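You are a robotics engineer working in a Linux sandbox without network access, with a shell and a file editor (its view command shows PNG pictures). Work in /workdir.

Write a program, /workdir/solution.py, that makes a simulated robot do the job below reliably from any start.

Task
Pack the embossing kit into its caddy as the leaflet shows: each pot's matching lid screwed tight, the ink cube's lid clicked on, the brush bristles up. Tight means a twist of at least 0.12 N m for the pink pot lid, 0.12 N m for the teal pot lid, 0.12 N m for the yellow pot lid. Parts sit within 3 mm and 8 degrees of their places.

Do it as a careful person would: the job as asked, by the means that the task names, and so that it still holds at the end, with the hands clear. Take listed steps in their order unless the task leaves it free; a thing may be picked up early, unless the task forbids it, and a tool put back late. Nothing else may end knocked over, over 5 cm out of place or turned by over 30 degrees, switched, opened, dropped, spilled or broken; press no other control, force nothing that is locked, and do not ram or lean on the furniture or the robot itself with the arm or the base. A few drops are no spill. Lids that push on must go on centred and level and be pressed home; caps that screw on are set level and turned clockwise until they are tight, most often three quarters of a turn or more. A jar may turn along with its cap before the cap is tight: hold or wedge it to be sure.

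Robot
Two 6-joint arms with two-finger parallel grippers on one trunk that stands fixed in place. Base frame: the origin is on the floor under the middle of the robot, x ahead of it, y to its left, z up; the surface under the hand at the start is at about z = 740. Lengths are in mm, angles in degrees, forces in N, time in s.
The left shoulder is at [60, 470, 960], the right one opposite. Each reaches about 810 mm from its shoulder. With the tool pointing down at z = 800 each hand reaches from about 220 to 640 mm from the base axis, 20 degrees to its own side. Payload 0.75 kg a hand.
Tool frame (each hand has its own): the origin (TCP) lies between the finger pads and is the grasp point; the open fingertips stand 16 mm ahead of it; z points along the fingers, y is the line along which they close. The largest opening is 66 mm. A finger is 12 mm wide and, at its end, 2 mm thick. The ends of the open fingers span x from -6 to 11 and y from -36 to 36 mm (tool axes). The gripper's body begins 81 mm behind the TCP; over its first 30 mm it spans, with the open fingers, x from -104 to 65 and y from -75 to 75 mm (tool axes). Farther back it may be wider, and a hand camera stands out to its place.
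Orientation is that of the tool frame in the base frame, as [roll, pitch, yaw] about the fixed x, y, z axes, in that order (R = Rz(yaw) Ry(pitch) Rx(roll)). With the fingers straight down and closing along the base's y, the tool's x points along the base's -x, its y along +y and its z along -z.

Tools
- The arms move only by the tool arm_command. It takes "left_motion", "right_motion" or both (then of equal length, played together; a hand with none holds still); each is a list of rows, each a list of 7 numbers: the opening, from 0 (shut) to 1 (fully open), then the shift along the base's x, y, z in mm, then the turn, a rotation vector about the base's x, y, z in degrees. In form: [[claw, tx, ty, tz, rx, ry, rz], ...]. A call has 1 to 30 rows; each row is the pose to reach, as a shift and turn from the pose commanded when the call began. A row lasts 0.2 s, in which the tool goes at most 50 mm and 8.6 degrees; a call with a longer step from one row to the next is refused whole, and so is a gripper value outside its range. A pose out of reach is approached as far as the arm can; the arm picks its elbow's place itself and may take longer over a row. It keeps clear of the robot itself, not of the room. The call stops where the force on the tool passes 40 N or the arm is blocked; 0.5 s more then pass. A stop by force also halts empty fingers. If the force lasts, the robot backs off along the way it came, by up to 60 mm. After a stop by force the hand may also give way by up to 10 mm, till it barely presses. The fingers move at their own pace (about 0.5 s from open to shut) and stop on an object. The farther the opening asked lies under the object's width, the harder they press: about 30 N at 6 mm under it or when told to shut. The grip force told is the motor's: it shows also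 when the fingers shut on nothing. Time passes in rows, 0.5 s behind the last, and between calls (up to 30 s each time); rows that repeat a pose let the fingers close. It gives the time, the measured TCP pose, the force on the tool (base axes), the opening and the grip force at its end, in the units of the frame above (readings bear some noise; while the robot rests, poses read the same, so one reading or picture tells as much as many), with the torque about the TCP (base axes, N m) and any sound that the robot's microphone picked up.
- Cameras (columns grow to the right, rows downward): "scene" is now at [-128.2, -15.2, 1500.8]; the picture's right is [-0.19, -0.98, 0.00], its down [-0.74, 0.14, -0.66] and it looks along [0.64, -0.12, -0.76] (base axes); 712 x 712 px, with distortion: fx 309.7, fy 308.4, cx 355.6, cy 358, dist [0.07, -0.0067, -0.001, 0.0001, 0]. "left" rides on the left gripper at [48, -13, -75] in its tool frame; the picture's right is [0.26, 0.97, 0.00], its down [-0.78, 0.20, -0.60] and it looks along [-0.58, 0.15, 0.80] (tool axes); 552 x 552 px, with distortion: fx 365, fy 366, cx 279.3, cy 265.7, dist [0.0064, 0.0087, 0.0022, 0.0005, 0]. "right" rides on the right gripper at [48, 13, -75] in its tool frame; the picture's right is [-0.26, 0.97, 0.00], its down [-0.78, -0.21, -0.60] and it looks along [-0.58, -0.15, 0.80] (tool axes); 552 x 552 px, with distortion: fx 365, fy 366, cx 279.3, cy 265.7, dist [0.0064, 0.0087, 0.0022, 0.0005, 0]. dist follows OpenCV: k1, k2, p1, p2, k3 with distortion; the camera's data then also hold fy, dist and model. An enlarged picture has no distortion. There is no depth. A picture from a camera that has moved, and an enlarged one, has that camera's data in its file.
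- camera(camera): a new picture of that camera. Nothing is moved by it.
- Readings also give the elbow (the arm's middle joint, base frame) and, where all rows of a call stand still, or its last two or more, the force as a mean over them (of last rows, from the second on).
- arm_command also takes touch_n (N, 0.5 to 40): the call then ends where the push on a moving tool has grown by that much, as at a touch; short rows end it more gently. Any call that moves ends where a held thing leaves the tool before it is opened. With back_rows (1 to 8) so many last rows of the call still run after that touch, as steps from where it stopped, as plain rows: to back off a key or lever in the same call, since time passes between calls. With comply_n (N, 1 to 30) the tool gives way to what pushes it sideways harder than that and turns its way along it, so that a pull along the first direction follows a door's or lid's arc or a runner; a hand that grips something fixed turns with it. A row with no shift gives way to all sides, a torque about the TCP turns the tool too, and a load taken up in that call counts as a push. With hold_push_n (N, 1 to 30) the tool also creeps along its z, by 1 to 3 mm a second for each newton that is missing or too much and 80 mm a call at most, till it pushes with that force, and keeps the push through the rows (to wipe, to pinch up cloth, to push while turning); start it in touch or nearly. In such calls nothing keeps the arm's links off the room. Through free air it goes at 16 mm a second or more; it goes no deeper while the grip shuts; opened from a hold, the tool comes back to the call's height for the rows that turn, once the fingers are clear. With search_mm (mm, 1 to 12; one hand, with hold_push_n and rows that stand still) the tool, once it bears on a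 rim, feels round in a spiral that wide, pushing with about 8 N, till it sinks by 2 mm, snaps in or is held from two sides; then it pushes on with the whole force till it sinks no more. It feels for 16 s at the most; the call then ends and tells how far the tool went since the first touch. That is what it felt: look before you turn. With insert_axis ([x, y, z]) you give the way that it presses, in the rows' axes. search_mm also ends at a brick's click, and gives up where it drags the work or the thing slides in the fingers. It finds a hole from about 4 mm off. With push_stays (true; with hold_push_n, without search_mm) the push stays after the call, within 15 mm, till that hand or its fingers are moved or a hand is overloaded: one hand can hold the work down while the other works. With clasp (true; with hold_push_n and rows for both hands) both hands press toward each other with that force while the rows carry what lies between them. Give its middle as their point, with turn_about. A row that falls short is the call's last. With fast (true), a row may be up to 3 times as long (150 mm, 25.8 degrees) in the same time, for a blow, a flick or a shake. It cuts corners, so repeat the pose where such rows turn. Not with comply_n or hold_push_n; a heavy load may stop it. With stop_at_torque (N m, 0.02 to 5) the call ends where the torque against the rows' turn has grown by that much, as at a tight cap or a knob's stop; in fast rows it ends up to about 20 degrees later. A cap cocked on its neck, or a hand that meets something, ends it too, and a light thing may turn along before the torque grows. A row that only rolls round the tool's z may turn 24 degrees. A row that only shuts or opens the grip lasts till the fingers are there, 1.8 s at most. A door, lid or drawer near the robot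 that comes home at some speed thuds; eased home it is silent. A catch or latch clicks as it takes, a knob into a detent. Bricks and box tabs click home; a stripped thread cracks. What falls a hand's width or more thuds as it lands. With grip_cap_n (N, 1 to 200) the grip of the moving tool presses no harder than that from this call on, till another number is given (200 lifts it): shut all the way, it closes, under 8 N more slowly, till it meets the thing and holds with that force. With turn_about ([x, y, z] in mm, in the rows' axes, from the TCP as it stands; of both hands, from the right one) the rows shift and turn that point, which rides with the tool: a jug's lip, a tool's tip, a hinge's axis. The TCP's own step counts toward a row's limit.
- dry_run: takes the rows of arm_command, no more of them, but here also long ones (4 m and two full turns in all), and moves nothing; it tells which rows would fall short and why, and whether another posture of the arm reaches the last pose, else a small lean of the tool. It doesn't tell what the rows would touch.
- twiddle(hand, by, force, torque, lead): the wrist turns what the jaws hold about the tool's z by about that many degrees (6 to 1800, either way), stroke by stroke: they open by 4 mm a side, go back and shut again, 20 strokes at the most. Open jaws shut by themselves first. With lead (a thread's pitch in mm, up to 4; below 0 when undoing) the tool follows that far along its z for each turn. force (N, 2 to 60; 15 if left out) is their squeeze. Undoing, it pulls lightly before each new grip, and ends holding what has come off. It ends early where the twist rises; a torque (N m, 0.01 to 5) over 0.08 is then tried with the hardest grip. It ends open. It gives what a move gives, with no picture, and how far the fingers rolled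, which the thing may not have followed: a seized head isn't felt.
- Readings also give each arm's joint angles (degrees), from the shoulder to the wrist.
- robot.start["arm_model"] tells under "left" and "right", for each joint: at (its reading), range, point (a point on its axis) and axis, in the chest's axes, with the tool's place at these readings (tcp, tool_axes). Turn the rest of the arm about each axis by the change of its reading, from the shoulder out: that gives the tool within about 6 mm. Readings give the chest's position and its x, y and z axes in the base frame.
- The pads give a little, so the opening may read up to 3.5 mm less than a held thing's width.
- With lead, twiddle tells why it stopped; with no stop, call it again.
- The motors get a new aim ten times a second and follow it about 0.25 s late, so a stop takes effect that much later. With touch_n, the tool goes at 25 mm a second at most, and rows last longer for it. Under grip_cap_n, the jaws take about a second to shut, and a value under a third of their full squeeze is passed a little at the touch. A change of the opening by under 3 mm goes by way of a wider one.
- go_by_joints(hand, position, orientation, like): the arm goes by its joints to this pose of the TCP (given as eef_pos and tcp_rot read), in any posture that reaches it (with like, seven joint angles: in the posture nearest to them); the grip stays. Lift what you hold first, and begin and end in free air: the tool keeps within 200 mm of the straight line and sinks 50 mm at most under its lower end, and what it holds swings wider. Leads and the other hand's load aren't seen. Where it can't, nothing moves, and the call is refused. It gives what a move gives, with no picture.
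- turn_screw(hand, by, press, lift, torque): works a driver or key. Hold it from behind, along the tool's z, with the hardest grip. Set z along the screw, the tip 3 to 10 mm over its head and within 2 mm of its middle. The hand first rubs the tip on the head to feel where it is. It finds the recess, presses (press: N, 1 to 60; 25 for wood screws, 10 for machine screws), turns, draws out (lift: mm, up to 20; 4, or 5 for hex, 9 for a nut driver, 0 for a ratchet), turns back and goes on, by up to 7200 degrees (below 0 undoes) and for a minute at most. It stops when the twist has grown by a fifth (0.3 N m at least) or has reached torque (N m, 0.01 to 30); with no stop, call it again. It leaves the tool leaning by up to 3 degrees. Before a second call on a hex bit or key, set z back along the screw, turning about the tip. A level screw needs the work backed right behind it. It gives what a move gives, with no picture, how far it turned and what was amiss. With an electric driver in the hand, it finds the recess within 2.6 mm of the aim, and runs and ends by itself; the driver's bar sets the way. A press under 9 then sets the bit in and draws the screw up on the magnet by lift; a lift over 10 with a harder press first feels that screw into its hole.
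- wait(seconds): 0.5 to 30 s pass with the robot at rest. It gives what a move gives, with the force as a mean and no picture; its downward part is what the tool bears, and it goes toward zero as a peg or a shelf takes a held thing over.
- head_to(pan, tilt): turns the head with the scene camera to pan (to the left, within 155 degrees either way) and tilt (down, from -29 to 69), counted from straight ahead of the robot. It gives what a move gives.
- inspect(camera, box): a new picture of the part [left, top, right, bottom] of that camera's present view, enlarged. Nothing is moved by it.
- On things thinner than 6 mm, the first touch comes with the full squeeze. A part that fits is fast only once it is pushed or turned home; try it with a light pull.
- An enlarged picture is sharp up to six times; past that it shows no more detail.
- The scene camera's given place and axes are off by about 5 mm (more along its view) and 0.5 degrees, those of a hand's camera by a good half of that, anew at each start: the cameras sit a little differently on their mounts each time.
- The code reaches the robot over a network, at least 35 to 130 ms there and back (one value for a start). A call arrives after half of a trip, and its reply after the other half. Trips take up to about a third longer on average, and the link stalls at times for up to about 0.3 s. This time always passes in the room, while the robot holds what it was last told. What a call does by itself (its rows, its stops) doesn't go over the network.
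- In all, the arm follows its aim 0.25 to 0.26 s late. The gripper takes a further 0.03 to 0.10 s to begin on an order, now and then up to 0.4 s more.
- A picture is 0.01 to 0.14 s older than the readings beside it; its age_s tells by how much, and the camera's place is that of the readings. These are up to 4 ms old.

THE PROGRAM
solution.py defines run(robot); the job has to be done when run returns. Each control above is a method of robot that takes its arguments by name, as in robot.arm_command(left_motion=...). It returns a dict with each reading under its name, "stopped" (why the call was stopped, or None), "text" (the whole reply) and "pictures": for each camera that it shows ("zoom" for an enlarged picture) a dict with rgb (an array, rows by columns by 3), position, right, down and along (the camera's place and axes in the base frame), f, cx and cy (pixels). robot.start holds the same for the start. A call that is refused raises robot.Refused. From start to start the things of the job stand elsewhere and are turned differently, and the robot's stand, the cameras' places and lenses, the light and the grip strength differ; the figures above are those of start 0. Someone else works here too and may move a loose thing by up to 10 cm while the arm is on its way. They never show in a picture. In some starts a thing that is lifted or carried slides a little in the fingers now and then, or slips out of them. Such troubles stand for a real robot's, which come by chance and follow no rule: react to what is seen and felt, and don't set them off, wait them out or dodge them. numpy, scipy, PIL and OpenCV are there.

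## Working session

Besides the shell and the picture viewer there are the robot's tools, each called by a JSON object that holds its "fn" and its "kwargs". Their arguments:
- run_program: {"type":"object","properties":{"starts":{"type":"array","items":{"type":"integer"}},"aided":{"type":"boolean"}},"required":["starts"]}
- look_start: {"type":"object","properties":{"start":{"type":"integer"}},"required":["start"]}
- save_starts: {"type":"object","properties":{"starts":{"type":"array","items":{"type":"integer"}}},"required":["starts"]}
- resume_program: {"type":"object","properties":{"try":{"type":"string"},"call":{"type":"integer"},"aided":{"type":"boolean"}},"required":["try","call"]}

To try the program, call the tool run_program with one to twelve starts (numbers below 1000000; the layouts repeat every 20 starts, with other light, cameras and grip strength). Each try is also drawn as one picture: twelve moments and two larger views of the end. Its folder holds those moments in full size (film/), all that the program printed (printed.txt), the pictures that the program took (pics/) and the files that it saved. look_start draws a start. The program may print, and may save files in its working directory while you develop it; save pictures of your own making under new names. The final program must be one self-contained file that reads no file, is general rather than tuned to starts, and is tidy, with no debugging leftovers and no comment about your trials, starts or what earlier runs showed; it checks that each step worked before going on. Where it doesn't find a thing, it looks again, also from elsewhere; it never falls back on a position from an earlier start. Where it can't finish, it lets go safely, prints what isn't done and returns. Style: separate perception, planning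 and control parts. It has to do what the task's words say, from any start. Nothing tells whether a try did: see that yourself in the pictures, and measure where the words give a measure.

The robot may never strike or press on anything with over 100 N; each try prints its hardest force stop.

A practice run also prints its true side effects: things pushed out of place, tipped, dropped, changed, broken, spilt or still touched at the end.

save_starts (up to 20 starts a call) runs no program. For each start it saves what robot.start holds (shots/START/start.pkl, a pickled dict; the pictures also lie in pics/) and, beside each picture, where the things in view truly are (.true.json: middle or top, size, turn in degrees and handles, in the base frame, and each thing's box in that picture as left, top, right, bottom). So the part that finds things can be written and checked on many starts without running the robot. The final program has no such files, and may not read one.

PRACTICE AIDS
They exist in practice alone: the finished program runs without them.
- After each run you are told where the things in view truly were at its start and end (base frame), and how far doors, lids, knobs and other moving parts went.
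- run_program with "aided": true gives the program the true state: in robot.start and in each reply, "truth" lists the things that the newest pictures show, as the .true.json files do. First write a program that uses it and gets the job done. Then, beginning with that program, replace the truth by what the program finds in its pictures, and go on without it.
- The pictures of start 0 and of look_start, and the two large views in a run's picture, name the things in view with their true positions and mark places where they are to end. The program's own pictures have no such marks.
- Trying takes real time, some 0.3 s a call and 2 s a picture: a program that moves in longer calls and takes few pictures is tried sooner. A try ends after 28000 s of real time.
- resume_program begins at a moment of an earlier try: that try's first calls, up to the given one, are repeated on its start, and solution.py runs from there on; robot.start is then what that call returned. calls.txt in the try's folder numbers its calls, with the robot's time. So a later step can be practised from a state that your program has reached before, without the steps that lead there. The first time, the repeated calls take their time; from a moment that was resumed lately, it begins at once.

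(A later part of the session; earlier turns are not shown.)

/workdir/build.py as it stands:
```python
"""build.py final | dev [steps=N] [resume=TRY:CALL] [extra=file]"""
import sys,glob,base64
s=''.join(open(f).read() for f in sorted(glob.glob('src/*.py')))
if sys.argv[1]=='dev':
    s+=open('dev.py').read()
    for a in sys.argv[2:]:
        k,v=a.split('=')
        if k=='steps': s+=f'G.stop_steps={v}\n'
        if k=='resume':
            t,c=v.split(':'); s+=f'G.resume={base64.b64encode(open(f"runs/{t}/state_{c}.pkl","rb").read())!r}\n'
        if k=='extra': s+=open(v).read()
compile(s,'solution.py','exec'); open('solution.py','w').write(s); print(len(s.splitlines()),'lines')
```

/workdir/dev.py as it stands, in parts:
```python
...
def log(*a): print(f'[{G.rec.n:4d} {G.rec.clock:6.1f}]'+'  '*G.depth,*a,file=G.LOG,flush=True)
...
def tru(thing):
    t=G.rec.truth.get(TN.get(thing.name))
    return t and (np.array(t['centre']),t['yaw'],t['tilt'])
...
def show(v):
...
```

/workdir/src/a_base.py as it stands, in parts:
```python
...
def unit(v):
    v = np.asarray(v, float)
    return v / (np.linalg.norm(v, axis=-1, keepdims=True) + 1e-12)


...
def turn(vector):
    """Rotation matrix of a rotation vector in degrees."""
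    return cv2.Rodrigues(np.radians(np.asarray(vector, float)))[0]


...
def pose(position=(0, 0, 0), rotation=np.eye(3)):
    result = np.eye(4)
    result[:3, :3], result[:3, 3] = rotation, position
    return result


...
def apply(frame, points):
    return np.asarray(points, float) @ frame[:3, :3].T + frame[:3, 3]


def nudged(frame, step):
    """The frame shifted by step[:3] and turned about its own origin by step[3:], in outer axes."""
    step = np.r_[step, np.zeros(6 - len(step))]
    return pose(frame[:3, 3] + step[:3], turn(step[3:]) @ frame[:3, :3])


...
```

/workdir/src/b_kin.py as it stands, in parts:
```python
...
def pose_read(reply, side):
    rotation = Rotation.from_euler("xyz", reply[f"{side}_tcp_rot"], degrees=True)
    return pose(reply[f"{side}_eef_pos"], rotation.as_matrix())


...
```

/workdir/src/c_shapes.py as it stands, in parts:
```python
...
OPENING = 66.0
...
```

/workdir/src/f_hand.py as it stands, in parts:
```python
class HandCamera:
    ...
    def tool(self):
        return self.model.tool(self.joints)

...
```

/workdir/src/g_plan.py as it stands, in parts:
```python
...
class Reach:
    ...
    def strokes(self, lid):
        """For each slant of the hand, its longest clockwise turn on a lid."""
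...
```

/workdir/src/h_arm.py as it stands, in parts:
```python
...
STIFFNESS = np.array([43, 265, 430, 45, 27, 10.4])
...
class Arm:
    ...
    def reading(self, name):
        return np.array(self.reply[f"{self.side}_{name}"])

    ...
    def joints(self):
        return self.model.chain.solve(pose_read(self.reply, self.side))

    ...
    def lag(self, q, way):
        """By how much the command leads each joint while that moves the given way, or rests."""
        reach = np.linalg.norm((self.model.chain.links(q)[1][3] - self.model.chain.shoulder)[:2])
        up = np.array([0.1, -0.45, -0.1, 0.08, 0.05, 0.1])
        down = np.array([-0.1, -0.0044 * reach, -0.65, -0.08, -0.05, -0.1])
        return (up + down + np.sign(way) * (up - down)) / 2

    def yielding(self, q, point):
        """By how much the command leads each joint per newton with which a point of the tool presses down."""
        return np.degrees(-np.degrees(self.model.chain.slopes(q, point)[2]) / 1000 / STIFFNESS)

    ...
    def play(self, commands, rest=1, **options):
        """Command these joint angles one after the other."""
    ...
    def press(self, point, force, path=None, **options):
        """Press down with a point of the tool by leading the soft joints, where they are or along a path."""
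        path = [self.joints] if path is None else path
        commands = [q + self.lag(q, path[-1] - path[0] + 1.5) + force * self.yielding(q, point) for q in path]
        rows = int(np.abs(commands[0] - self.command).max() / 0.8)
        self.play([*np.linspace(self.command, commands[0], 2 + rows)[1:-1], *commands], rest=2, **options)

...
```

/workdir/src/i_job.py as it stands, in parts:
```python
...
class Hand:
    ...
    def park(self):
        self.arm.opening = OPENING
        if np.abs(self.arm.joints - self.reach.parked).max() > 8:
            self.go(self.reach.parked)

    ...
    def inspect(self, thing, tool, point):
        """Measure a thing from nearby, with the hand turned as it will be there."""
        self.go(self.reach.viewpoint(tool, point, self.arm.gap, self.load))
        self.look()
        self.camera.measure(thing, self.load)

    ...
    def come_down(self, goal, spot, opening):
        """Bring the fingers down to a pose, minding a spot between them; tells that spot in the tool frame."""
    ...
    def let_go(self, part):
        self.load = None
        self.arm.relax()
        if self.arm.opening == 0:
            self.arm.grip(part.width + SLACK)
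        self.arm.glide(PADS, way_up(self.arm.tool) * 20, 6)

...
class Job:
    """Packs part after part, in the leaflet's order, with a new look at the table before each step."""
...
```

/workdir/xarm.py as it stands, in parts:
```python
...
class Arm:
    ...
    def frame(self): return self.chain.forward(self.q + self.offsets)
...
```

```bash
cd /workdir; cat > xx.sh <<'E'
#!/bin/bash
grep -E "XX|Error|Setback" runs/$1*/log.txt | sed -E 's/^\[ *([0-9]+) +[0-9.]+\] */\1 /; s/  +/ /g; s/\[ /[/g; s/XX//; s/\.( |\])/\1/g; s/ \]/]/g'
E
chmod +x xx.sh; ./xx.sh 033
```

```text
9  teal lid Stroke(right pitch -30 angle 45) share 0 q [38 50 61 0 42 5] lever [-0 637 369 -1 90 -0] rad [12 -157 -304 4 -196 1] tan [637 3 6 150 5 8]
10  C 8 e [0.08 3.07 0.95 0.37 1.04 -0.17] tip [-0.7 -0.4 -0.2] lid [-1 1] 0 cad [0 0] F [11 -1 26] M [-0.19 0.19 0.05]
11  C 4 e [0.03 3.03 1.05 0.48 0.47 -0.21] tip [-0.5 -0.2 -0.2] lid [-1 1] 0 cad [0 0] F [-1 -2 26] M [-0.04 0.22 0.03]
12  C 0 e [-0 3.01 0.97 0.6 0.25 -0.41] tip [-0 -0 -0.3] lid [1 1] 1 cad [0 0] F [0 -0 27] M [-0.17 0.27 0.03]
13  C -4 e [0.11 3.01 0.9 0.11 0.13 0.07] tip [0.9 -0.2 -0.1] lid [1 1] 1 cad [0 0] F [1 -1 29] M [-0.21 0.34 0.05]
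14  C 4 e [0.11 3.06 0.79 0.12 1.21 0.24] tip [0.6 -0.2 -0.2] lid [1 1] 1 cad [0 0] F [2 0 28] M [-0.23 -0.07 0.04]
15  C 8 e [0.12 2.98 0.98 0.08 1.31 0.27] tip [0 -0.3 -0.6] lid [1 1] 0 cad [0 0] F [-9 1 25] M [-0.2 -0.61 0.02]
16  C 12 e [0.12 3.01 0.97 0.07 1.72 0.28] tip [-0.3 -0.3 -0.6] lid [0 0] 0 cad [0 0] F [-3 0 25] M [-0.23 -0.62 0.02]
17  C 16 e [0.11 3.11 0.93 0.13 1.95 0.3] tip [-1.2 -0.3 -0.1] lid [-1 1] 0 cad [0 0] F [-1 1 25] M [-0.07 -0.67 0.03]
18  C 20 e [0.13 3.11 1.01 0.13 2.1 0.03] tip [-2 -0.5 -0.3] lid [-2 0] 1 cad [0 0] F [5 0 25] M [-0.13 -0.67 0.13]
19  C 12 e [0.09 3.05 1.19 0.23 0.85 0] tip [-1.9 -0.3 -0.2] lid [-2 0] 0 cad [0 0] F [-13 0 23] M [-0.04 -0.48 0.03]
20  C 8 e [0.07 3.06 1.13 0.25 0.48 -0.02] tip [-1.7 -0.2 -0.2] lid [-2 1] 0 cad [0 0] F [-13 1 24] M [-0.17 -0.21 0.06]
31  teal lid Stroke(right pitch -30 angle 45) share 40 q [44 59 44 -23 63 59] lever [-0 631 344 66 41 0] rad [14 -157 -262 -30 -204 6] tan [634 -14 -23 180 -54 6]
32  C 6 e [-0.04 2.69 1.45 1.14 -0.01 -0.01] tip [-0.4 -0.4 -0.2] lid [0 0] 0 cad [0 0] F [-4 -0 25] M [-0.02 -0.07 0.03]
33  C 2 e [-0.02 2.79 1.15 1.04 0.42 -0.02] tip [0.2 -1 -0.2] lid [0 0] 0 cad [0 0] F [18 2 27] M [0.06 0.21 -0.12]
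34  C -2 e [-0.1 2.76 1.17 0.94 0.41 -0.04] tip [0.4 -1 -0.1] lid [0 0] 0 cad [0 0] F [10 3 25] M [0.09 -0.01 0]
35  C -6 e [-0.14 2.81 0.98 0.82 0.57 -0.16] tip [0.4 -1.1 -0.2] lid [0 0] 0 cad [0 0] F [13 2 26] M [0.04 0.19 -0.07]
36  C 2 e [-0.14 2.81 0.98 1.58 0.57 -0.16] tip [0.4 -1.1 -0.2] lid [0 0] 0 cad [0 0] F [-0 0 25] M [0.04 -0.43 0.19]
37  C 6 e [-0.08 2.77 1.12 1.7 0.45 -0.03] tip [0.3 -1.2 -0.2] lid [0 0] 0 cad [0 0] F [5 1 26] M [-0.2 -0.01 0.05]
38  C 10 e [-0.01 2.84 1.06 1.81 0.45 -0.02] tip [0.1 -1.1 -0.1] lid [0 0] 0 cad [0 0] F [-9 -1 26] M [-0.2 -0.3 0.15]
39  C 14 e [0.05 2.78 1.24 1.92 0.31 0.11] tip [0 -1.2 -0.2] lid [0 0] 0 cad [0 0] F [-8 -1 25] M [-0.22 -0.19 0.1]
40  C 20 e [0.16 2.81 1.25 2.07 0.3 0.15] tip [-0.1 -1.2 -0.3] lid [0 0] 0 cad [0 0] F [2 -0 28] M [-0.34 0.1 0.07]
41  C 12 e [0.16 2.78 1.36 1.29 0.24 0.18] tip [0 -1.2 -0.1] lid [0 0] 0 cad [0 0] F [1 -1 25] M [0.01 -0.28 0.18]
42  C 6 e [0.05 2.83 1.18 1.15 0.34 -0.07] tip [-0 -1.1 -0.1] lid [0 0] 0 cad [0 0] F [13 2 26] M [-0.03 0.26 -0.07]
60  pink lid Stroke(left pitch -30 angle 30) share 0 q [-43 57 47 -3 46 0] lever [0 678 393 7 102 0] rad [-3 -150 -262 -4 -189 -0] tan [678 -2 -4 159 -9 8]
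61  C 8 e [0.09 2.95 1.62 0.14 0.66 0.14] tip [-0.6 0.1 -1.2] lid [-1 0] 1 cad [0 0] F [1 -1 24] M [0.02 -0.05 -0.05]
62  C 4 e [0.08 2.93 1.65 0.14 0.07 0.3] tip [-0.5 0.2 -1.2] lid [-1 0] 0 cad [0 0] F [-11 0 24] M [0.04 0.08 -0.02]
63  C 1 e [0.07 2.91 1.59 0.15 0.01 0.27] tip [0.4 0.3 -1.2] lid [0 0] 1 cad [0 0] F [7 1 26] M [-0.12 0.45 -0.03]
64  C -2 e [0.07 2.91 1.52 0.16 -0.16 0.25] tip [1 0.3 -1.2] lid [0 0] 1 cad [1 1] F [6 1 28] M [-0.13 0.43 -0.07]
65  C 4 e [0.07 2.95 1.42 0.16 0.78 0.25] tip [0.8 0.3 -1.3] lid [0 0] 1 cad [1 1] F [23 -0 27] M [-0.05 0.45 -0.01]
66  C 8 e [0.05 3.33 0.83 0.18 1.27 0.23] tip [-1.2 0.4 -1] lid [-1 0] 1 cad [1 1] F [-8 -1 20] M [0.06 -0.5 0.02]
67  C 11 e [0.08 3.3 1.05 0.15 1.11 0.13] tip [-2.2 0.2 -0.9] lid [-3 0] 1 cad [0 0] F [4 -0 24] M [-0.06 0.05 0.02]
68  C 14 e [0.08 3.28 1.27 0.07 0.96 0.3] tip [-3.3 0.3 -0.7] lid [-3 0] 2 cad [0 0] F [-14 -1 21] M [-0.04 -0.56 0.01]
69  C 17 e [0.11 3.23 1.28 -0.09 1.53 0.42] tip [-2.9 0.4 -0.9] lid [-3 0] 1 cad [0 0] F [27 0 24] M [-0.05 0.27 -0.01]
70  C 12 e [0.07 3.33 1.04 0.08 1.04 0.26] tip [-2.9 0.4 -1] lid [-3 0] 1 cad [0 0] F [1 0 24] M [-0.04 0.1 -0.01]
71  C 8 e [0.08 3.21 1.17 0.01 0.66 0.4] tip [-2 0.5 -1.2] lid [-2 1] 0 cad [0 0] F [10 -0 26] M [0.05 0.35 -0.1]
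```

```bash
cd /workdir
cat > x/e4.py <<'E'
def xstroke(job,lid,force=25,apart=30,roll=0,angle=45,ramp=10,parts=4,K=(43,265,430,140,140,20),rows=16):
    STIFFNESS[:]=K
    stroke=max((s for r in job.hand_of for s in r.strokes(lid)),key=lambda s:s.merit); hand=job.hand_of[stroke.reach]; arm=hand.arm
    for h in job.hands:
        if h is not hand: h.park()
    angle=min(angle,stroke.angle)
    arm.opening=OPENING; hand.inspect(lid,stroke.start,lid.frame[:3,3])
    tips=hand.come_down(nudged(stroke.start,lid.frame[:3,3]),lid.frame[:3,3]-lid.foot,apart)
    shares=np.linspace(0,angle,rows+1)
    path=np.array([hand.reach.joints(pose(lid.frame[:3,3],turn(-Z*s))@stroke.start@pose(rotation=turn(Z*roll*min(s/ramp,1)))) for s in shares]); path=path-path[0]+arm.joints
    l0,p0=tru(lid)[1],tru(lid.under)[1]; r0=REL0[lid.name]; t0=apply(arm.tool,tips); a0=tru(lid)[0]; c0=tru(job.world.caddy)[0]
    rad=unit(np.r_[(t0-arm.model.chain.shoulder)[:2],0]); B=np.array([rad,np.cross(Z,rad),Z])
    log(f'XX {lid.name} {show(stroke)} force {force} apart {apart} roll {roll} K {K}')
    def note(tag,q):
        log(f'XX   {tag:5} lid {(l0-tru(lid)[1]+20)%360-20:.0f} pot {(p0-tru(lid.under)[1]+20)%360-20:.0f} rel {360+(tru(lid.under)[1]-tru(lid)[1]-r0)%360:.0f} tilt {tru(lid)[2]} at {(B@(tru(lid)[0]-a0))[:2].round()} cad {(B@(tru(job.world.caddy)[0]-c0))[:2].round()} tip {(B@(apply(arm.tool,tips)-t0)).round(1)} ylev {np.degrees(arm.tool[2,1]):.1f} dq {(arm.joints-q).round(1)} Fz {arm.reading("ft_force")[2]:.0f} M6 {arm.reading("moment")@pose_read(arm.reply,arm.side)[:3,2]:.2f}')
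    try:
        arm.press(tips,force,path[:1]); note('press',path[0]); n=rows//parts
        for i in range(0,rows,n):
            arm.play([q+arm.lag(q,path[-1]-path[0]+1.5)+force*arm.yielding(q,tips) for q in path[i+1:i+n+1]],rest=1); note(f'{shares[i+n]:.0f}',path[i+n])
    except Setback as e: log('XX   stop',str(e)[:80])
    arm.press(tips,0,[min(path,key=lambda q:np.linalg.norm(q-arm.joints))]); note('eased',path[-1])
    hand.let_go(lid)
REL0={'pink lid':230,'teal lid':110,'yellow lid':152}
E
cat x/e4.py > x/e4a.py; cat >> x/e4a.py <<'E'
def xrun(self):
    P,T,Yl=self.world.lids
    for lid in (T,P):
        xstroke(self,lid,roll=0)
        xstroke(self,lid,roll=2)
        xstroke(self,lid,roll=4)
Job.run=xrun
E
python build.py dev resume=031_start59:842 extra=x/e4a.py
```

```text
1957 lines
```

{"fn": "resume_program", "kwargs": {"try": "031_start59", "call": 842, "aided": true}}

```text
start 59: the program ran to its end; ended at 1572 s after 107 calls; force stops 0; side effects: none; picture: runs/034_start59/film.png
truly, at the start (base frame, mm): kit caddy middle [527.0, -69.0, 760.0], turned -87.0 degrees; pink powder pot middle [410.0, -51.0, 773.0], turned 33.0 degrees; teal powder pot middle [435.0, 172.0, 773.0], turned -91.0 degrees; yellow powder pot middle [589.0, 118.0, 773.0], turned 114.0 degrees; mini ink cube middle [374.0, 40.0, 763.0], turned -114.0 degrees; dusting brush middle [526.0, -384.0, 803.0], turned 93.0 degrees; pink pot lid middle [388.0, -258.0, 755.0], turned 42.0 degrees; teal pot lid middle [590.0, -242.0, 755.0], turned -175.0 degrees; yellow pot lid middle [654.0, -330.0, 755.0], turned -104.0 degrees; ink cube lid middle [460.0, -249.0, 755.0], turned 102.0 degrees; brush stand middle [526.0, -384.0, 760.0],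 turned -87.0 degrees; embossing kit project board middle [495.0, -70.0, 744.0], turned -87.0 degrees
truly, at the end (base frame, mm): kit caddy middle [521.0, -68.0, 760.0], turned -88.0 degrees; pink powder pot middle [549.0, 3.0, 780.0], turned -94.0 degrees; teal powder pot middle [552.0, -67.0, 780.0], turned -115.0 degrees; yellow powder pot middle [555.0, -137.0, 780.0], turned 26.0 degrees; mini ink cube middle [373.0, 40.0, 763.0], turned -114.0 degrees; dusting brush middle [525.0, -384.0, 803.0], turned 93.0 degrees; pink pot lid middle [549.0, 3.0, 801.0], turned -44.0 degrees; teal pot lid middle [552.0, -67.0, 801.0], turned 53.0 degrees; yellow pot lid middle [555.0, -137.0, 801.0], turned 151.0 degrees; ink cube lid middle [459.0, -249.0, 755.0], turned 102.0 degrees; embossing kit project board middle [494.0, -70.0, 744.0], turned -87.0 degrees; embossing kit leaflet middle [809.0, -160.0, 873.0], turned -85.0 degrees; brush stand middle [525.0, -384.0, 760.0], turned -87.0 degrees
calls 107 clock 1571.7 cpu 3
```

```bash
cd /workdir; ./xx.sh 034
```

```text
9  teal lid Stroke(right pitch -30 angle 45) force 25 apart 30 roll 0 K (43, 265, 430, 140, 140, 20)
10  press lid 0 pot 0 rel 441 tilt 0 at [-1 -1] cad [0 0] tip [-0.7 -0.2 -0.5] ylev -0.5 dq [0 -0 0.1 -0.3 0 0.3] Fz 26 M6 -0.14
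11  11 lid 3 pot 3 rel 441 tilt 0 at [-1 -1] cad [0 0] tip [-1.2 -0 -0.5] ylev -0.4 dq [0 -0.2 0.6 -0.2 -0.3 -0.1] Fz 22 M6 -0.09
12  22 lid 6 pot 6 rel 441 tilt 0 at [0 0] cad [0 0] tip [-1.3 0.1 -0.4] ylev -0.4 dq [0 -0.2 0.5 -0.2 -0.1 -0.4] Fz 22 M6 -0.11
13  34 lid 9 pot 8 rel 442 tilt 0 at [0 0] cad [0 0] tip [-0.9 0.1 -0.3] ylev -0.4 dq [0.1 -0.3 0.7 -0.5 -0.2 -0.2] Fz 22 M6 -0.06
14  45 lid 11 pot 11 rel 441 tilt 0 at [0 0] cad [0 0] tip [0.1 -1 -0.1] ylev -0.3 dq [-0 0 0 -0.2 0.2 -0.7] Fz 22 M6 -0.11
15  eased lid 11 pot 11 rel 441 tilt 0 at [0 0] cad [0 0] tip [0.4 -0.7 -0.2] ylev -0.2 dq [0 0.2 -0.4 -0.2 0.4 -0.4] Fz 7 M6 -0.08
27  teal lid Stroke(right pitch -30 angle 45) force 25 apart 30 roll 2 K (43, 265, 430, 140, 140, 20)
28  press lid 0 pot 0 rel 441 tilt 0 at [0 0] cad [0 0] tip [-0.2 -0.3 -0.2] ylev -0.0 dq [0 0 -0.1 -0.2 0.2 0.1] Fz 26 M6 -0.14
29  11 lid 5 pot 5 rel 441 tilt 1 at [-1 -1] cad [0 0] tip [0.2 -1.5 0] ylev 0.6 dq [-0 -0.2 0.5 -0.6 -0.7 -0.1] Fz 22 M6 -0.15
30  22 lid 8 pot 8 rel 441 tilt 1 at [-1 -1] cad [0 0] tip [0.6 -2.2 0.1] ylev 0.5 dq [-0.1 -0 0.1 -0.4 -0.4 -0.8] Fz 22 M6 -0.10
31  34 lid 12 pot 11 rel 442 tilt 1 at [-1 -1] cad [0 0] tip [0.2 -2.9 -0] ylev 0.7 dq [-0.3 -0.2 0.4 -0.1 -0.6 -1] Fz 21 M6 -0.17
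32  45 lid 14 pot 14 rel 441 tilt 1 at [-1 -1] cad [0 0] tip [0.7 -3.9 0] ylev 0.7 dq [-0.3 -0.1 0.3 -0.6 -0.6 -0.6] Fz 22 M6 -0.15
33  eased lid 15 pot 15 rel 441 tilt 0 at [-1 -1] cad [0 0] tip [0.7 -3.1 -0] ylev 0.7 dq [-0.2 0.4 -0.8 -0.3 0.2 -0.4] Fz 8 M6 -0.07
44  teal lid Stroke(right pitch -30 angle 45) force 25 apart 30 roll 4 K (43, 265, 430, 140, 140, 20)
45  press lid 0 pot 0 rel 441 tilt 0 at [0 0] cad [0 0] tip [-0.3 -0.4 -0.3] ylev -0.1 dq [-0 -0.1 0.3 -0.1 -0.3 -0.1] Fz 26 M6 -0.11
46  11 lid 6 pot 6 rel 441 tilt 1 at [-1 -1] cad [0 0] tip [0.4 -2.4 0.2] ylev 1.2 dq [-0.1 -0.1 0.4 -0.5 -0.6 -0.7] Fz 23 M6 -0.16
47  22 lid 12 pot 11 rel 442 tilt 1 at [-1 -2] cad [0 0] tip [0.8 -3.3 0.5] ylev 1.1 dq [-0.2 -0.1 0.3 -0.7 -0.6 -0.7] Fz 22 M6 -0.13
48  34 lid 16 pot 15 rel 442 tilt 1 at [-2 -1] cad [0 0] tip [1.1 -4.1 0.5] ylev 1.3 dq [-0.3 0.1 -0.1 -0.4 -0.3 -0.9] Fz 21 M6 -0.13
49  45 lid 20 pot 20 rel 441 tilt 1 at [-2 -1] cad [-1 -1] tip [1 -5.6 0.7] ylev 1.5 dq [-0.4 -0 0.1 -0.4 -0.6 -0.9] Fz 21 M6 -0.15
50  eased lid 21 pot 20 rel 442 tilt 1 at [-1 -0] cad [-1 -1] tip [1 -4.7 0.5] ylev 1.7 dq [-0.3 0.1 -0 -0.7 -0.4 -0.1] Fz 8 M6 -0.09
64  pink lid Stroke(left pitch -30 angle 30) force 25 apart 30 roll 0 K (43, 265, 430, 140, 140, 20)
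65  press lid 0 pot 0 rel 440 tilt 0 at [-1 1] cad [-1 1] tip [0 0.1 -1.7] ylev 0.2 dq [-0 0.1 0.1 0.1 -0.2 0] Fz 26 M6 0.07
66  8 lid 2 pot 2 rel 440 tilt 0 at [-1 0] cad [-1 1] tip [-1.4 -0.2 -1.4] ylev 0.1 dq [-0.1 -0.1 0.3 0.4 0 -0.8] Fz 22 M6 0.03
67  15 lid 5 pot 5 rel 440 tilt 0 at [-1 0] cad [-1 1] tip [-2.4 0.3 -1.3] ylev -0.3 dq [0.1 0 0 0.1 0.6 -0.4] Fz 23 M6 0.07
68  22 lid 12 pot 12 rel 440 tilt 1 at [1 1] cad [0 0] tip [-0.4 1.2 -1.5] ylev -0.4 dq [0.2 0.5 -0.8 -0.2 0.7 -0.2] Fz 26 M6 0.02
69  30 lid 16 pot 16 rel 440 tilt 0 at [0 1] cad [0 0] tip [-1.2 1.9 -1.5] ylev -0.4 dq [0.2 0.4 -0.7 -0 0.7 -0.4] Fz 24 M6 0.03
70  eased lid 16 pot 16 rel 440 tilt 0 at [1 1] cad [0 0] tip [-1.4 1.3 -0.3] ylev -0.3 dq [0.1 0.4 -0.8 0.2 0.9 -0.3] Fz 3 M6 -0.02
81  pink lid Stroke(left pitch -30 angle 30) force 25 apart 30 roll 2 K (43, 265, 430, 140, 140, 20)
82  press lid 0 pot 0 rel 440 tilt 0 at [-1 -1] cad [0 0] tip [-0.7 0.3 -1.9] ylev 0.2 dq [-0 0.2 -0.1 0.2 0.2 -0.1] Fz 23 M6 -0.00
83  8 lid 7 pot 7 rel 440 tilt 0 at [-1 -1] cad [0 0] tip [-1 -0.1 -1.7] ylev 0.3 dq [-0 0.2 -0.2 0 0.4 -0.8] Fz 22 M6 -0.07
84  15 lid 15 pot 15 rel 440 tilt 0 at [-1 -1] cad [0 0] tip [-1.2 -0.7 -1.8] ylev 0.5 dq [0 0.1 0.2 -0.3 0.1 -0.1] Fz 23 M6 -0.03
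85  22 lid 18 pot 18 rel 440 tilt 0 at [-1 -1] cad [0 0] tip [-1.3 -0.9 -1.8] ylev 0.6 dq [-0 -0.1 0.4 -0.2 -0.2 -0.4] Fz 22 M6 -0.03
86  30 lid 21 pot 21 rel 440 tilt 0 at [-1 -1] cad [0 0] tip [-1.3 -1.3 -1.7] ylev 0.5 dq [0 0 0.3 -0.5 -0.2 -0.1] Fz 21 M6 -0.04
87  eased lid 21 pot 21 rel 440 tilt 0 at [-1 -1] cad [0 0] tip [-1.1 -1.2 -1] ylev 0.7 dq [-0 -0.1 0.5 -0.3 -0.4 -0.1] Fz 5 M6 -0.06
99  pink lid Stroke(left pitch -30 angle 30) force 25 apart 30 roll 4 K (43, 265, 430, 140, 140, 20)
100  press lid 0 pot 0 rel 440 tilt 1 at [0 0] cad [0 0] tip [-0.3 0.6 -1.1] ylev 0.3 dq [0 0.2 -0.2 0 0.2 -0.1] Fz 20 M6 0.02
101  8 lid 3 pot 3 rel 440 tilt 1 at [0 0] cad [0 0] tip [-0.3 -0.3 -1.4] ylev 0.8 dq [0.1 0.3 -0.3 -0.3 0.3 -0.5] Fz 21 M6 -0.05
102  15 lid 5 pot 5 rel 440 tilt 1 at [-1 -1] cad [-1 -1] tip [0.5 -1.1 -1.2] ylev 1.3 dq [0 0.2 -0 -0.2 -0.4 -0.7] Fz 21 M6 -0.12
103  22 lid 8 pot 8 rel 440 tilt 1 at [-1 -1] cad [-1 -1] tip [-0.5 -1.2 -1.1] ylev 0.9 dq [0.1 0.4 -0.6 -0.2 0.2 -0.7] Fz 21 M6 -0.05
104  30 lid 10 pot 10 rel 440 tilt 1 at [-1 -1] cad [-1 -1] tip [-2 -1.2 -0.9] ylev 1.0 dq [0 -0.1 0.6 -0.2 -0.5 -0.7] Fz 20 M6 0.02
105  eased lid 10 pot 10 rel 440 tilt 0 at [0 0] cad [-1 -1] tip [-1.6 -1.1 -0.3] ylev 1.2 dq [0 0.6 -1 0.2 0.6 -0.6] Fz 7 M6 -0.02
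```

```bash
cd /workdir && ls && wc -l src/* && cat src/h_arm.py
```

```text
an1.py
build.py
cadba.py
cadfit.py
cadfits.pkl
cadfits2.pkl
cls.py
dev.py
dims.py
ed.py
finfit.py
fr.py
fr2.py
fr3.py
fr4.py
intr.py
intr2.py
kin.py
kinfit.py
kp.py
lg.sh
mont.py
old
ov.py
pics
qs.py
rec.py
rect.py
replay.py
runs
shots
sm.sh
solution.py
src
start0
steps_all.pkl
t1.py
t10.py
t2.py
t3.py
t4.py
t5.py
t6.py
t7.py
t8.py
t9.py
tl.py
truth_all.txt
v
x
x13.py
xarm.py
xlib.py
xx.sh
   72 src/a_base.py
   94 src/b_kin.py
  307 src/c_shapes.py
  272 src/d_views.py
  258 src/e_eyes.py
  101 src/f_hand.py
  213 src/g_plan.py
  166 src/h_arm.py
  317 src/i_job.py
 1800 total


# ---------------------------------------------------------------- control: one arm

# Of the joints in N m per radian, with the elbow's friction and the fingers' give counted in.
STIFFNESS = np.array([43, 265, 430, 45, 27, 10.4])
WRIST, SHOULDER_AND_WRIST = [3, 4, 5], [1, 3, 4, 5]


class Arm:
    """Moves one arm along joint paths, allowing for the lag of its soft joints."""

    def __init__(self, robot, side):
        self.robot, self.side, self.reply = robot, side, robot.start
        self.model = ArmModel(robot.start, side)
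        self.opening = OPENING
        self.command, self.anchored = self.joints, False
        self.clicked = False

    def reading(self, name):
        return np.array(self.reply[f"{self.side}_{name}"])

    @property
    def joints(self):
        return self.model.chain.solve(pose_read(self.reply, self.side))

    @property
    def tool(self):
        return self.model.tool(self.joints)

    @property
    def gap(self):
        return float(self.reading("finger_gap"))

    def lag(self, q, way):
        """By how much the command leads each joint while that moves the given way, or rests."""
        reach = np.linalg.norm((self.model.chain.links(q)[1][3] - self.model.chain.shoulder)[:2])
        up = np.array([0.1, -0.45, -0.1, 0.08, 0.05, 0.1])
        down = np.array([-0.1, -0.0044 * reach, -0.65, -0.08, -0.05, -0.1])
        return (up + down + np.sign(way) * (up - down)) / 2

    def yielding(self, q, point):
        """By how much the command leads each joint per newton with which a point of the tool presses down."""
        return np.degrees(-np.degrees(self.model.chain.slopes(q, point)[2]) / 1000 / STIFFNESS)

    def anchor(self):
        """Make the commanded pose known again, by commanding the present one outright."""
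        self.command = self.joints + self.lag(self.joints, 0)
        goal = self.model.chain.forward(self.command)
        with contextlib.suppress(self.robot.Refused):
            self.reply = self.robot.go_by_joints(
                hand=self.side, position=goal[:3, 3].tolist(), like=self.reading("joint angles").tolist(),
                orientation=Rotation.from_matrix(goal[:3, :3]).as_euler("xyz", degrees=True).tolist())

    def send(self, steps, **options):
        rows = [[min(self.opening / OPENING, 1.0), *map(float, step)] for step in steps]
        self.reply = self.robot.arm_command(**{f"{self.side}_motion": rows}, **options)
        self.clicked |= bool(re.search("heard.*(snap|click)", self.reply["text"]))
        if self.reply["stopped"] or "out of reach" in self.reply["text"]:
            raise Setback(self.reply["stopped"] or f"the {self.side} arm fell short")

    def play(self, commands, rest=1, **options):
        """Command these joint angles one after the other."""
        if not self.anchored:
            self.anchor()
        aims = [self.model.chain.forward(self.command)]
        for command in commands:
            step = step_between(aims[-1], self.model.chain.forward(command))
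            count = int(max(np.linalg.norm(step[:3]) / 48, np.linalg.norm(step[3:]) / 8.3)) + 1
            aims += [nudged(aims[-1], step * (i + 1) / count) for i in range(count)]
        aims += aims[-1:] * rest
        self.anchored = False
        for first in range(0, len(aims) - 1, 30):
            self.send([step_between(aims[first], aim) for aim in aims[first + 1:first + 31]], **options)
        self.command, self.anchored = [self.command, *commands][-1], True

    def follow(self, path, rest=1):
        """Move along joint angles."""
        start = last = self.joints
        resting = np.abs(path - start).max(0) < 0.01
        lag, commands = np.where(resting | (not self.anchored), self.lag(start, 0), self.command - start), []
        for q in path:
            way = q - last
            moving, wanted = np.abs(way) > 0.05, self.lag(q, way)
            lag = np.where(moving & ((np.abs(q - start) > 1.5) | ((wanted - lag) * way > 0)), wanted, lag)
            last = np.where(moving, q, last)
            commands.append(q + lag)
        self.play(commands, rest)

    def travel(self, path):
        """Move along joint angles at an even pace, easing in and out, and come to rest."""
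        tools = [self.model.tool(q) for q in path]
        steps = np.array([step_between(a, b) for a, b in zip(tools, tools[1:])])
        rows = np.maximum(np.linalg.norm(steps[:, :3], axis=1) / 22, np.linalg.norm(steps[:, 3:], axis=1) / 5)
        rows = np.r_[0, np.cumsum(rows + 1e-6)]
        marks = rows[-1] * np.sin(np.linspace(0, np.pi / 2, int(rows[-1]) + 5)[1:]) ** 2
        self.follow(np.array([np.interp(marks, rows, angles) for angles in path.T]).T, rest=2)
        if np.abs(self.joints - path[-1]).max() > 4:
            self.anchored = False
            raise Setback(f"the {self.side} arm has not arrived")

    def glide(self, point, shift, pace, joints=SHOULDER_AND_WRIST, facing=None):
        """Shift a point of the tool a short way, leaving the joints that stick most at rest."""
        start = self.joints
        goal = self.model.joints_for_shift(start, point, shift, joints, facing)
        self.follow(np.linspace(start, goal, int(np.linalg.norm(shift) / pace) + 2)[1:])

    def miss(self, goal, point):
        """How far a point of the tool is beside the line through its goal, and how far above that goal."""
        miss = apply(self.tool, point) - apply(goal, point)
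        height = miss @ way_up(goal)
        return miss - height * way_up(goal), height

    def home_in(self, goal, point, tolerance):
        """Bring a point of the tool onto the line through its goal, with the wrist alone."""
        way, swing = way_up(goal), goal[:3, 2]
        for tolerance in np.geomspace(tolerance, 2, 8):
            aside = self.miss(goal, point)[0]
            if np.linalg.norm(aside) < tolerance:
                return
            self.glide(point, way * (aside @ swing) / (way @ swing) - aside, 10, WRIST, goal)
        raise Setback(f"the {self.side} hand does not get to its place")

    def lower(self, goal, point, height=0.0):
        """Let a point of the tool gently down to some height above its goal; tells at which height it ends."""
        softness = -self.model.chain.slopes(self.joints, point)[2] @ self.yielding(self.joints, point)
        (aside, now), stalls = self.miss(goal, point), 0
        while now > height + 0.7 and stalls < 2:
            step, before = min(np.clip(3.5 * softness, 2.5, 5), now - height), now
            self.glide(point, -aside - step * way_up(goal), 4, facing=goal)
            aside, now = self.miss(goal, point)
            stalls = stalls + 1 if before - now < 0.2 * step + 0.2 else 0
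        return now

    def grip(self, opening):
        self.opening = opening
        self.play([], rest=4)

    def press(self, point, force, path=None, **options):
        """Press down with a point of the tool by leading the soft joints, where they are or along a path."""
        path = [self.joints] if path is None else path
        commands = [q + self.lag(q, path[-1] - path[0] + 1.5) + force * self.yielding(q, point) for q in path]
        rows = int(np.abs(commands[0] - self.command).max() / 0.8)
        self.play([*np.linspace(self.command, commands[0], 2 + rows)[1:-1], *commands], rest=2, **options)

    def twist(self, point, force, path, **options):
        """Press along a path and ease off again; tells whether a torque has stopped the turn."""
        self.press(point, force, path[:1])
        try:
            self.press(point, force, path, **options)
        except Setback as stop:
            if "torque" not in str(stop):
                raise
        stopped = not self.anchored
        self.press(point, 0, [min(path, key=lambda q: np.linalg.norm(q - self.joints))])
        return stopped

    def relax(self):
        """Stop pressing, and stay."""
        self.follow([self.joints])

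    def rub(self, goal, point, radius):
        """Lead a point of the tool round its goal while pressing lightly, so that a load finds its way in."""
        start, aside = self.joints, self.miss(goal, point)[0]
        shifts = [np.r_[radius * bearing, 0] - aside for bearing in (np.zeros(2), *COMPASS, np.zeros(2))]
        self.press(point, 3, [self.model.joints_for_shift(start, point, shift, WRIST, goal) for shift in shifts])
```

```bash
cd /workdir && cat src/i_job.py
```

```text
# ---------------------------------------------------------------- control: what a hand does

LIFT = 24
TIGHT = 0.125       # N m
THREAD = 490        # degrees that surely run a lid down its thread
LIGHTLY, FIRMLY = 11, 25        # N on a lid, to run it down and to tighten it
TIPS_APART = 31     # the opening with which both fingertips bear on a lid


class Hand:
    """Takes, sets down and fastens parts, guided by its own camera."""

    def __init__(self, robot, world, side):
        self.world, self.arm = world, Arm(robot, side)
        self.camera, self.reach = HandCamera(robot, world, self.arm.model), Reach(world, self.arm.model)
        self.load = self.origin = None
        self.calibrated = False

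    def go(self, joints):
        arm, berth = self.arm, BERTH if self.calibrated else 35
        if not arm.anchored:
            arm.anchor()
        arm.travel(self.reach.path(arm.joints, joints, max(arm.gap, arm.opening), self.load, berth))

    def park(self):
        self.arm.opening = OPENING
        if np.abs(self.arm.joints - self.reach.parked).max() > 8:
            self.go(self.reach.parked)

    def look(self):
        """Take a picture, and see in it how the load lies in the fingers by now."""
        self.camera.look(self.arm.gap)
        if self.load:
            self.check_grip(self.load.part)
            self.load = self.load._replace(grasp=self.camera.grasp_on(self.load), cost=0.0)

    def grips(self, part):
        return -5 < self.arm.gap - part.width < 2.5

    def check_grip(self, part):
        if not self.grips(part):
            raise Setback(f"the {part.name} is not between the fingers")

    def calibrate(self):
        """Look at the caddy in several postures, to learn how the readings differ from the truth."""
        self.camera.sightings, seen = [], 0
        for joints in itertools.islice(self.reach.lookouts(self.world.caddy.frame[:3, 3], 280), 12):
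            self.go(joints)
            self.look()
            seen += self.camera.calibrate()
            if seen == 6:
                break
        if seen < 4 or np.abs(self.camera.misses()).max() > 12:
            raise Setback(f"the {self.arm.side} hand's views of the caddy don't agree")
        self.calibrated = True

    def inspect(self, thing, tool, point):
        """Measure a thing from nearby, with the hand turned as it will be there."""
        self.go(self.reach.viewpoint(tool, point, self.arm.gap, self.load))
        self.look()
        self.camera.measure(thing, self.load)

    def posture(self, hold, frame, give, near=None):
        cost, tool = self.reach.posture(hold, frame, give * 1.3, near)
        if cost == np.inf:
            raise Setback(f"the hand has no room at the {hold.part.name}")
        return tool

    def come_down(self, goal, spot, opening):
        """Bring the fingers down to a pose, minding a spot between them; tells that spot in the tool frame."""
        arm, point = self.arm, apply(inverse(goal), spot)
        arm.opening = opening
        self.go(self.reach.joints(raised(goal, 14)))
        arm.home_in(goal, point, 0.8)
        if arm.lower(goal, point) > 4:
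            raise Setback("the fingers meet something on their way down")
        return point

    def let_go(self, part):
        self.load = None
        self.arm.relax()
        if self.arm.opening == 0:
            self.arm.grip(part.width + SLACK)
        self.arm.glide(PADS, way_up(self.arm.tool) * 20, 6)

    def pick(self, hold):
        part, arm, expected = hold.part, self.arm, hold.part.frame
        goal = self.posture(hold, part.frame, TAKING)
        self.inspect(part, goal, apply(part.frame, part.grip))
        if self.world.sits(part) or lean(inverse(expected) @ part.frame) > 15:
            raise Setback(f"the {part.name} does not lie as it seemed")
        self.come_down(self.posture(hold, part.frame, TAKING, goal), apply(part.frame, part.grip), part.width + SLACK)
        arm.grip(0)
        self.check_grip(part)
        self.load = hold._replace(grasp=inverse(squared_up(inverse(arm.tool) @ part.frame, part)))
        self.origin = self.reach.joints(nudged(arm.tool, Z * LIFT))
        part.frame, part.turned, part.heights = None, 0, []
        arm.glide(PADS, Z * LIFT, 5)
        self.look()

    def hover(self, rest, goal, height):
        """Hold the load above a pose, however it has slid in the fingers; tells the tool's pose down there."""
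        for _ in range(4):
            grasp = self.load.grasp
            goal = self.posture(self.load, rest, LEAVING, goal)
            self.go(self.reach.joints(raised(goal, height)))
            self.look()
            if np.linalg.norm(step_between(grasp, self.load.grasp)) < 3:
                return goal @ inverse(grasp) @ self.load.grasp
        raise Setback(f"the {self.load.part.name} keeps sliding in the fingers")

    def put(self, rest=None):
        """Set the load down in a pose, or else in its place, which is measured first."""
        world, arm, part = self.world, self.arm, self.load.part
        goal = self.posture(self.load, world.place_of(part) if rest is None else rest, LEAVING)
        if rest is None:
            self.inspect(part.under or world.caddy, goal, apply(world.place_of(part), part.foot + Z * part.entry))
            rest = part.under.frame @ pose(part.place - part.under.place) if part.under else world.place_of(part)
        goal = self.hover(rest, goal, part.entry + 10)
        foot = apply(inverse(self.load.grasp), part.foot)
        arm.lower(goal, foot, part.entry + 5)
        arm.home_in(goal, foot, 0.4)
        arm.clicked = False
        for radius in (2, 3.5, 5, None):
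            if arm.lower(goal, foot) < min(part.entry - 3, 5):
                break
            if radius is None:
                raise Setback(f"the {part.name} does not go in")
            arm.rub(goal, foot, radius)
        if part.under:
            arm.press(foot, 4)
            part.fastened = arm.clicked and not part.round
        part.frame = rest
        self.let_go(part)

    def put_back(self):
        """Set a load down where it was taken from."""
        if self.load:
            self.go(self.origin)
            self.arm.glide(PADS, -Z * (LIFT - 2), 4)
            self.let_go(self.load.part)

    def click_on(self, hold):
        """Press the ink cube's lid home with the fingertips."""
        lid, arm = hold.part, self.arm
        goal = self.posture(hold, lid.frame, 0)
        self.inspect(lid, goal, lid.frame[:3, 3])
        arm.clicked = False
        tips = self.come_down(self.posture(hold, lid.frame, 0, goal), apply(lid.frame, -lid.foot), TIPS_APART)
        arm.press(tips, 14)
        lid.fastened = arm.clicked
        self.let_go(lid)
        if not lid.fastened:
            raise Setback(f"the {lid.name} has not clicked")

    def turn_lid(self, lid, stroke, angle, force, **options):
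        """Turn a screw lid with the fingertips pressed on its top; tells whether a torque has stopped it."""
        self.arm.opening = OPENING
        self.inspect(lid, stroke.start, lid.frame[:3, 3])
        lid.heights.append(lid.frame[2, 3])
        tips = self.come_down(nudged(stroke.start, lid.frame[:3, 3]), lid.frame[:3, 3] - lid.foot, TIPS_APART)
        path = self.reach.turning(lid, stroke, angle, force)
        stopped = self.arm.twist(tips, force, path - path[0] + self.arm.joints, **options)
        self.let_go(lid)
        return stopped

    def screw_on(self, lid, stroke):
        """Screw a lid tight from above. The pressure on it wedges the pot against the floor of its well.

        Firmly wedged, the pot turns along only at well over the twist that is asked for. Where the joints'
        friction hides that twist, the lid is therefore tight once firm strokes sink it no further.
        """
        while lid.turned < THREAD:
            self.turn_lid(lid, stroke, stroke.angle, LIGHTLY)
            lid.turned += stroke.angle
        angle = min(stroke.angle, 45)
        self.turn_lid(lid, stroke, angle, FIRMLY)
        felt = self.turn_lid(lid, stroke, angle, FIRMLY, stop_at_torque=TIGHT)
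        sunk = np.array(lid.heights) - lid.heights[-1]
        lid.fastened = sunk[0] > 2 and (felt or sunk[-3] < 0.4)
        if not lid.fastened:
            raise Setback(f"the {lid.name} is not tight yet")

    def recover(self):
        """Get clear of whatever the hand is at, keeping a load that is still well held."""
        arm = self.arm
        if self.load and not self.grips(self.load.part):
            self.load = None
        if self.reach.room([arm.tool], self.reach.balls(arm.gap, self.load)).min() < BERTH:
            arm.relax()
            if not self.load and arm.opening == 0:
                arm.grip(min(arm.gap + SLACK, OPENING))
            arm.glide(PADS, way_up(arm.tool) * 25, 6)


# ---------------------------------------------------------------- control: the job

class Job:
    """Packs part after part, in the leaflet's order, with a new look at the table before each step."""

    MOST_STEPS = 12     # for one part

    def __init__(self, robot):
        self.robot, self.world = robot, World()
        self.head = HeadCamera(robot, self.world)
        self.hands = [Hand(robot, self.world, side) for side in ("left", "right")]
        self.hand_of = {hand.reach: hand for hand in self.hands}
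        self.steps = Counter()

    def undone(self):
        return [part for part in self.world.parts if not self.world.sits(part) or part.under and not part.fastened]

    def next_part(self):
        undone = self.undone()
        return next((part for part in undone
                     if self.steps[part] < self.MOST_STEPS and part.under not in undone and not part.fastened), None)

    def take_stock(self):
        for hand in self.hands:
            hand.park()
        if self.world.board.frame is None:
            self.head.look_round()
        self.head.survey()

    def hunt(self, part):
        """Look for a part with the hands' cameras, from all round the board."""
        for x, y in grid((0, 170, -170), (0, 250, -250, 450, -450)):
            point = self.world.board.frame[:3, 3] + [x, y, 0]
            hand, other = self.hands[::1 if point[1] > 0 else -1]
            for joints in itertools.islice(hand.reach.lookouts(point, 350), 1):
                other.park()
                hand.go(joints)
                hand.look()
                part.frame = find(self.world, hand.camera.clear_view(), part)
                if part.frame is not None:
                    return hand.park()
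        self.steps[part] += self.MOST_STEPS // 2
        raise Setback(f"the {part.name} is nowhere to be seen")

    def carry(self, part):
        """Bring a part to its place, or to a spot from where the next move can."""
        holds = usable(all_holds(part, self.hand_of), part.frame, TAKING)
        if not holds:
            raise Setback(f"no hand can get at the {part.name}")
        hold, rest = route(self.world, self.hand_of, holds)
        hand = self.hand_of[hold.reach]
        hand.pick(hold)
        hand.put(rest)

    def carry_on(self, hand):
        """Try again to set down a load; after two tries it is put aside, to be gripped afresh."""
        self.steps[hand] += 1
        if self.steps[hand] > 4:
            return hand.put_back()
        hand.go(hand.origin)
        self.head.find_caddy(self.head.look_closely())
        hand.look()
        hand.put(route(self.world, self.hand_of, [hand.load], self.steps[hand] <= 2)[1])

    def fasten(self, lid):
        if lid.round:
            strokes = [stroke for reach in self.hand_of for stroke in reach.strokes(lid)]
            for stroke in sorted(strokes, key=lambda stroke: -stroke.merit):
                return self.hand_of[stroke.reach].screw_on(lid, stroke)
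        else:
            holds = [Hold(lid, reach, touch_at(lid, pitch)) for reach in self.hand_of for pitch in range(-50, 60, 10)]
            for hold in usable(holds, lid.frame, 0):
                return self.hand_of[hold.reach].click_on(hold)
        raise Setback(f"no hand can fasten the {lid.name}")

    def step(self):
        """Do the next thing there is to do; tells whether there was one."""
        for hand in self.hands:
            hand.recover()
            if hand.load:
                self.carry_on(hand)
                return True
            self.steps[hand] = 0
        self.take_stock()
        for hand in self.hands:
            if not hand.calibrated:
                hand.calibrate()
                return True
        part = self.next_part()
        if part:
            self.steps[part] += 1
            if part.frame is None:
                self.hunt(part)
            if not self.world.sits(part):
                self.carry(part)
            elif part.under:
                self.fasten(part)
        return part is not None

    def attempt(self, action):
        """What an action tells; True after a setback."""
        try:
            return action()
        except (Setback, self.robot.Refused) as setback:
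            print(f"Setback: {setback}")
            return True

    def run(self):
        for _ in range(self.MOST_STEPS * len(self.world.parts)):
            if not self.attempt(self.step):
                break
        for hand in self.hands:
            for action in (hand.recover, hand.put_back, hand.park):
                self.attempt(action)
        undone = ", ".join(part.name for part in self.undone())
        print(f"Not done: {undone}." if undone else "The kit is packed.")


def run(robot):
    Job(robot).run()
```

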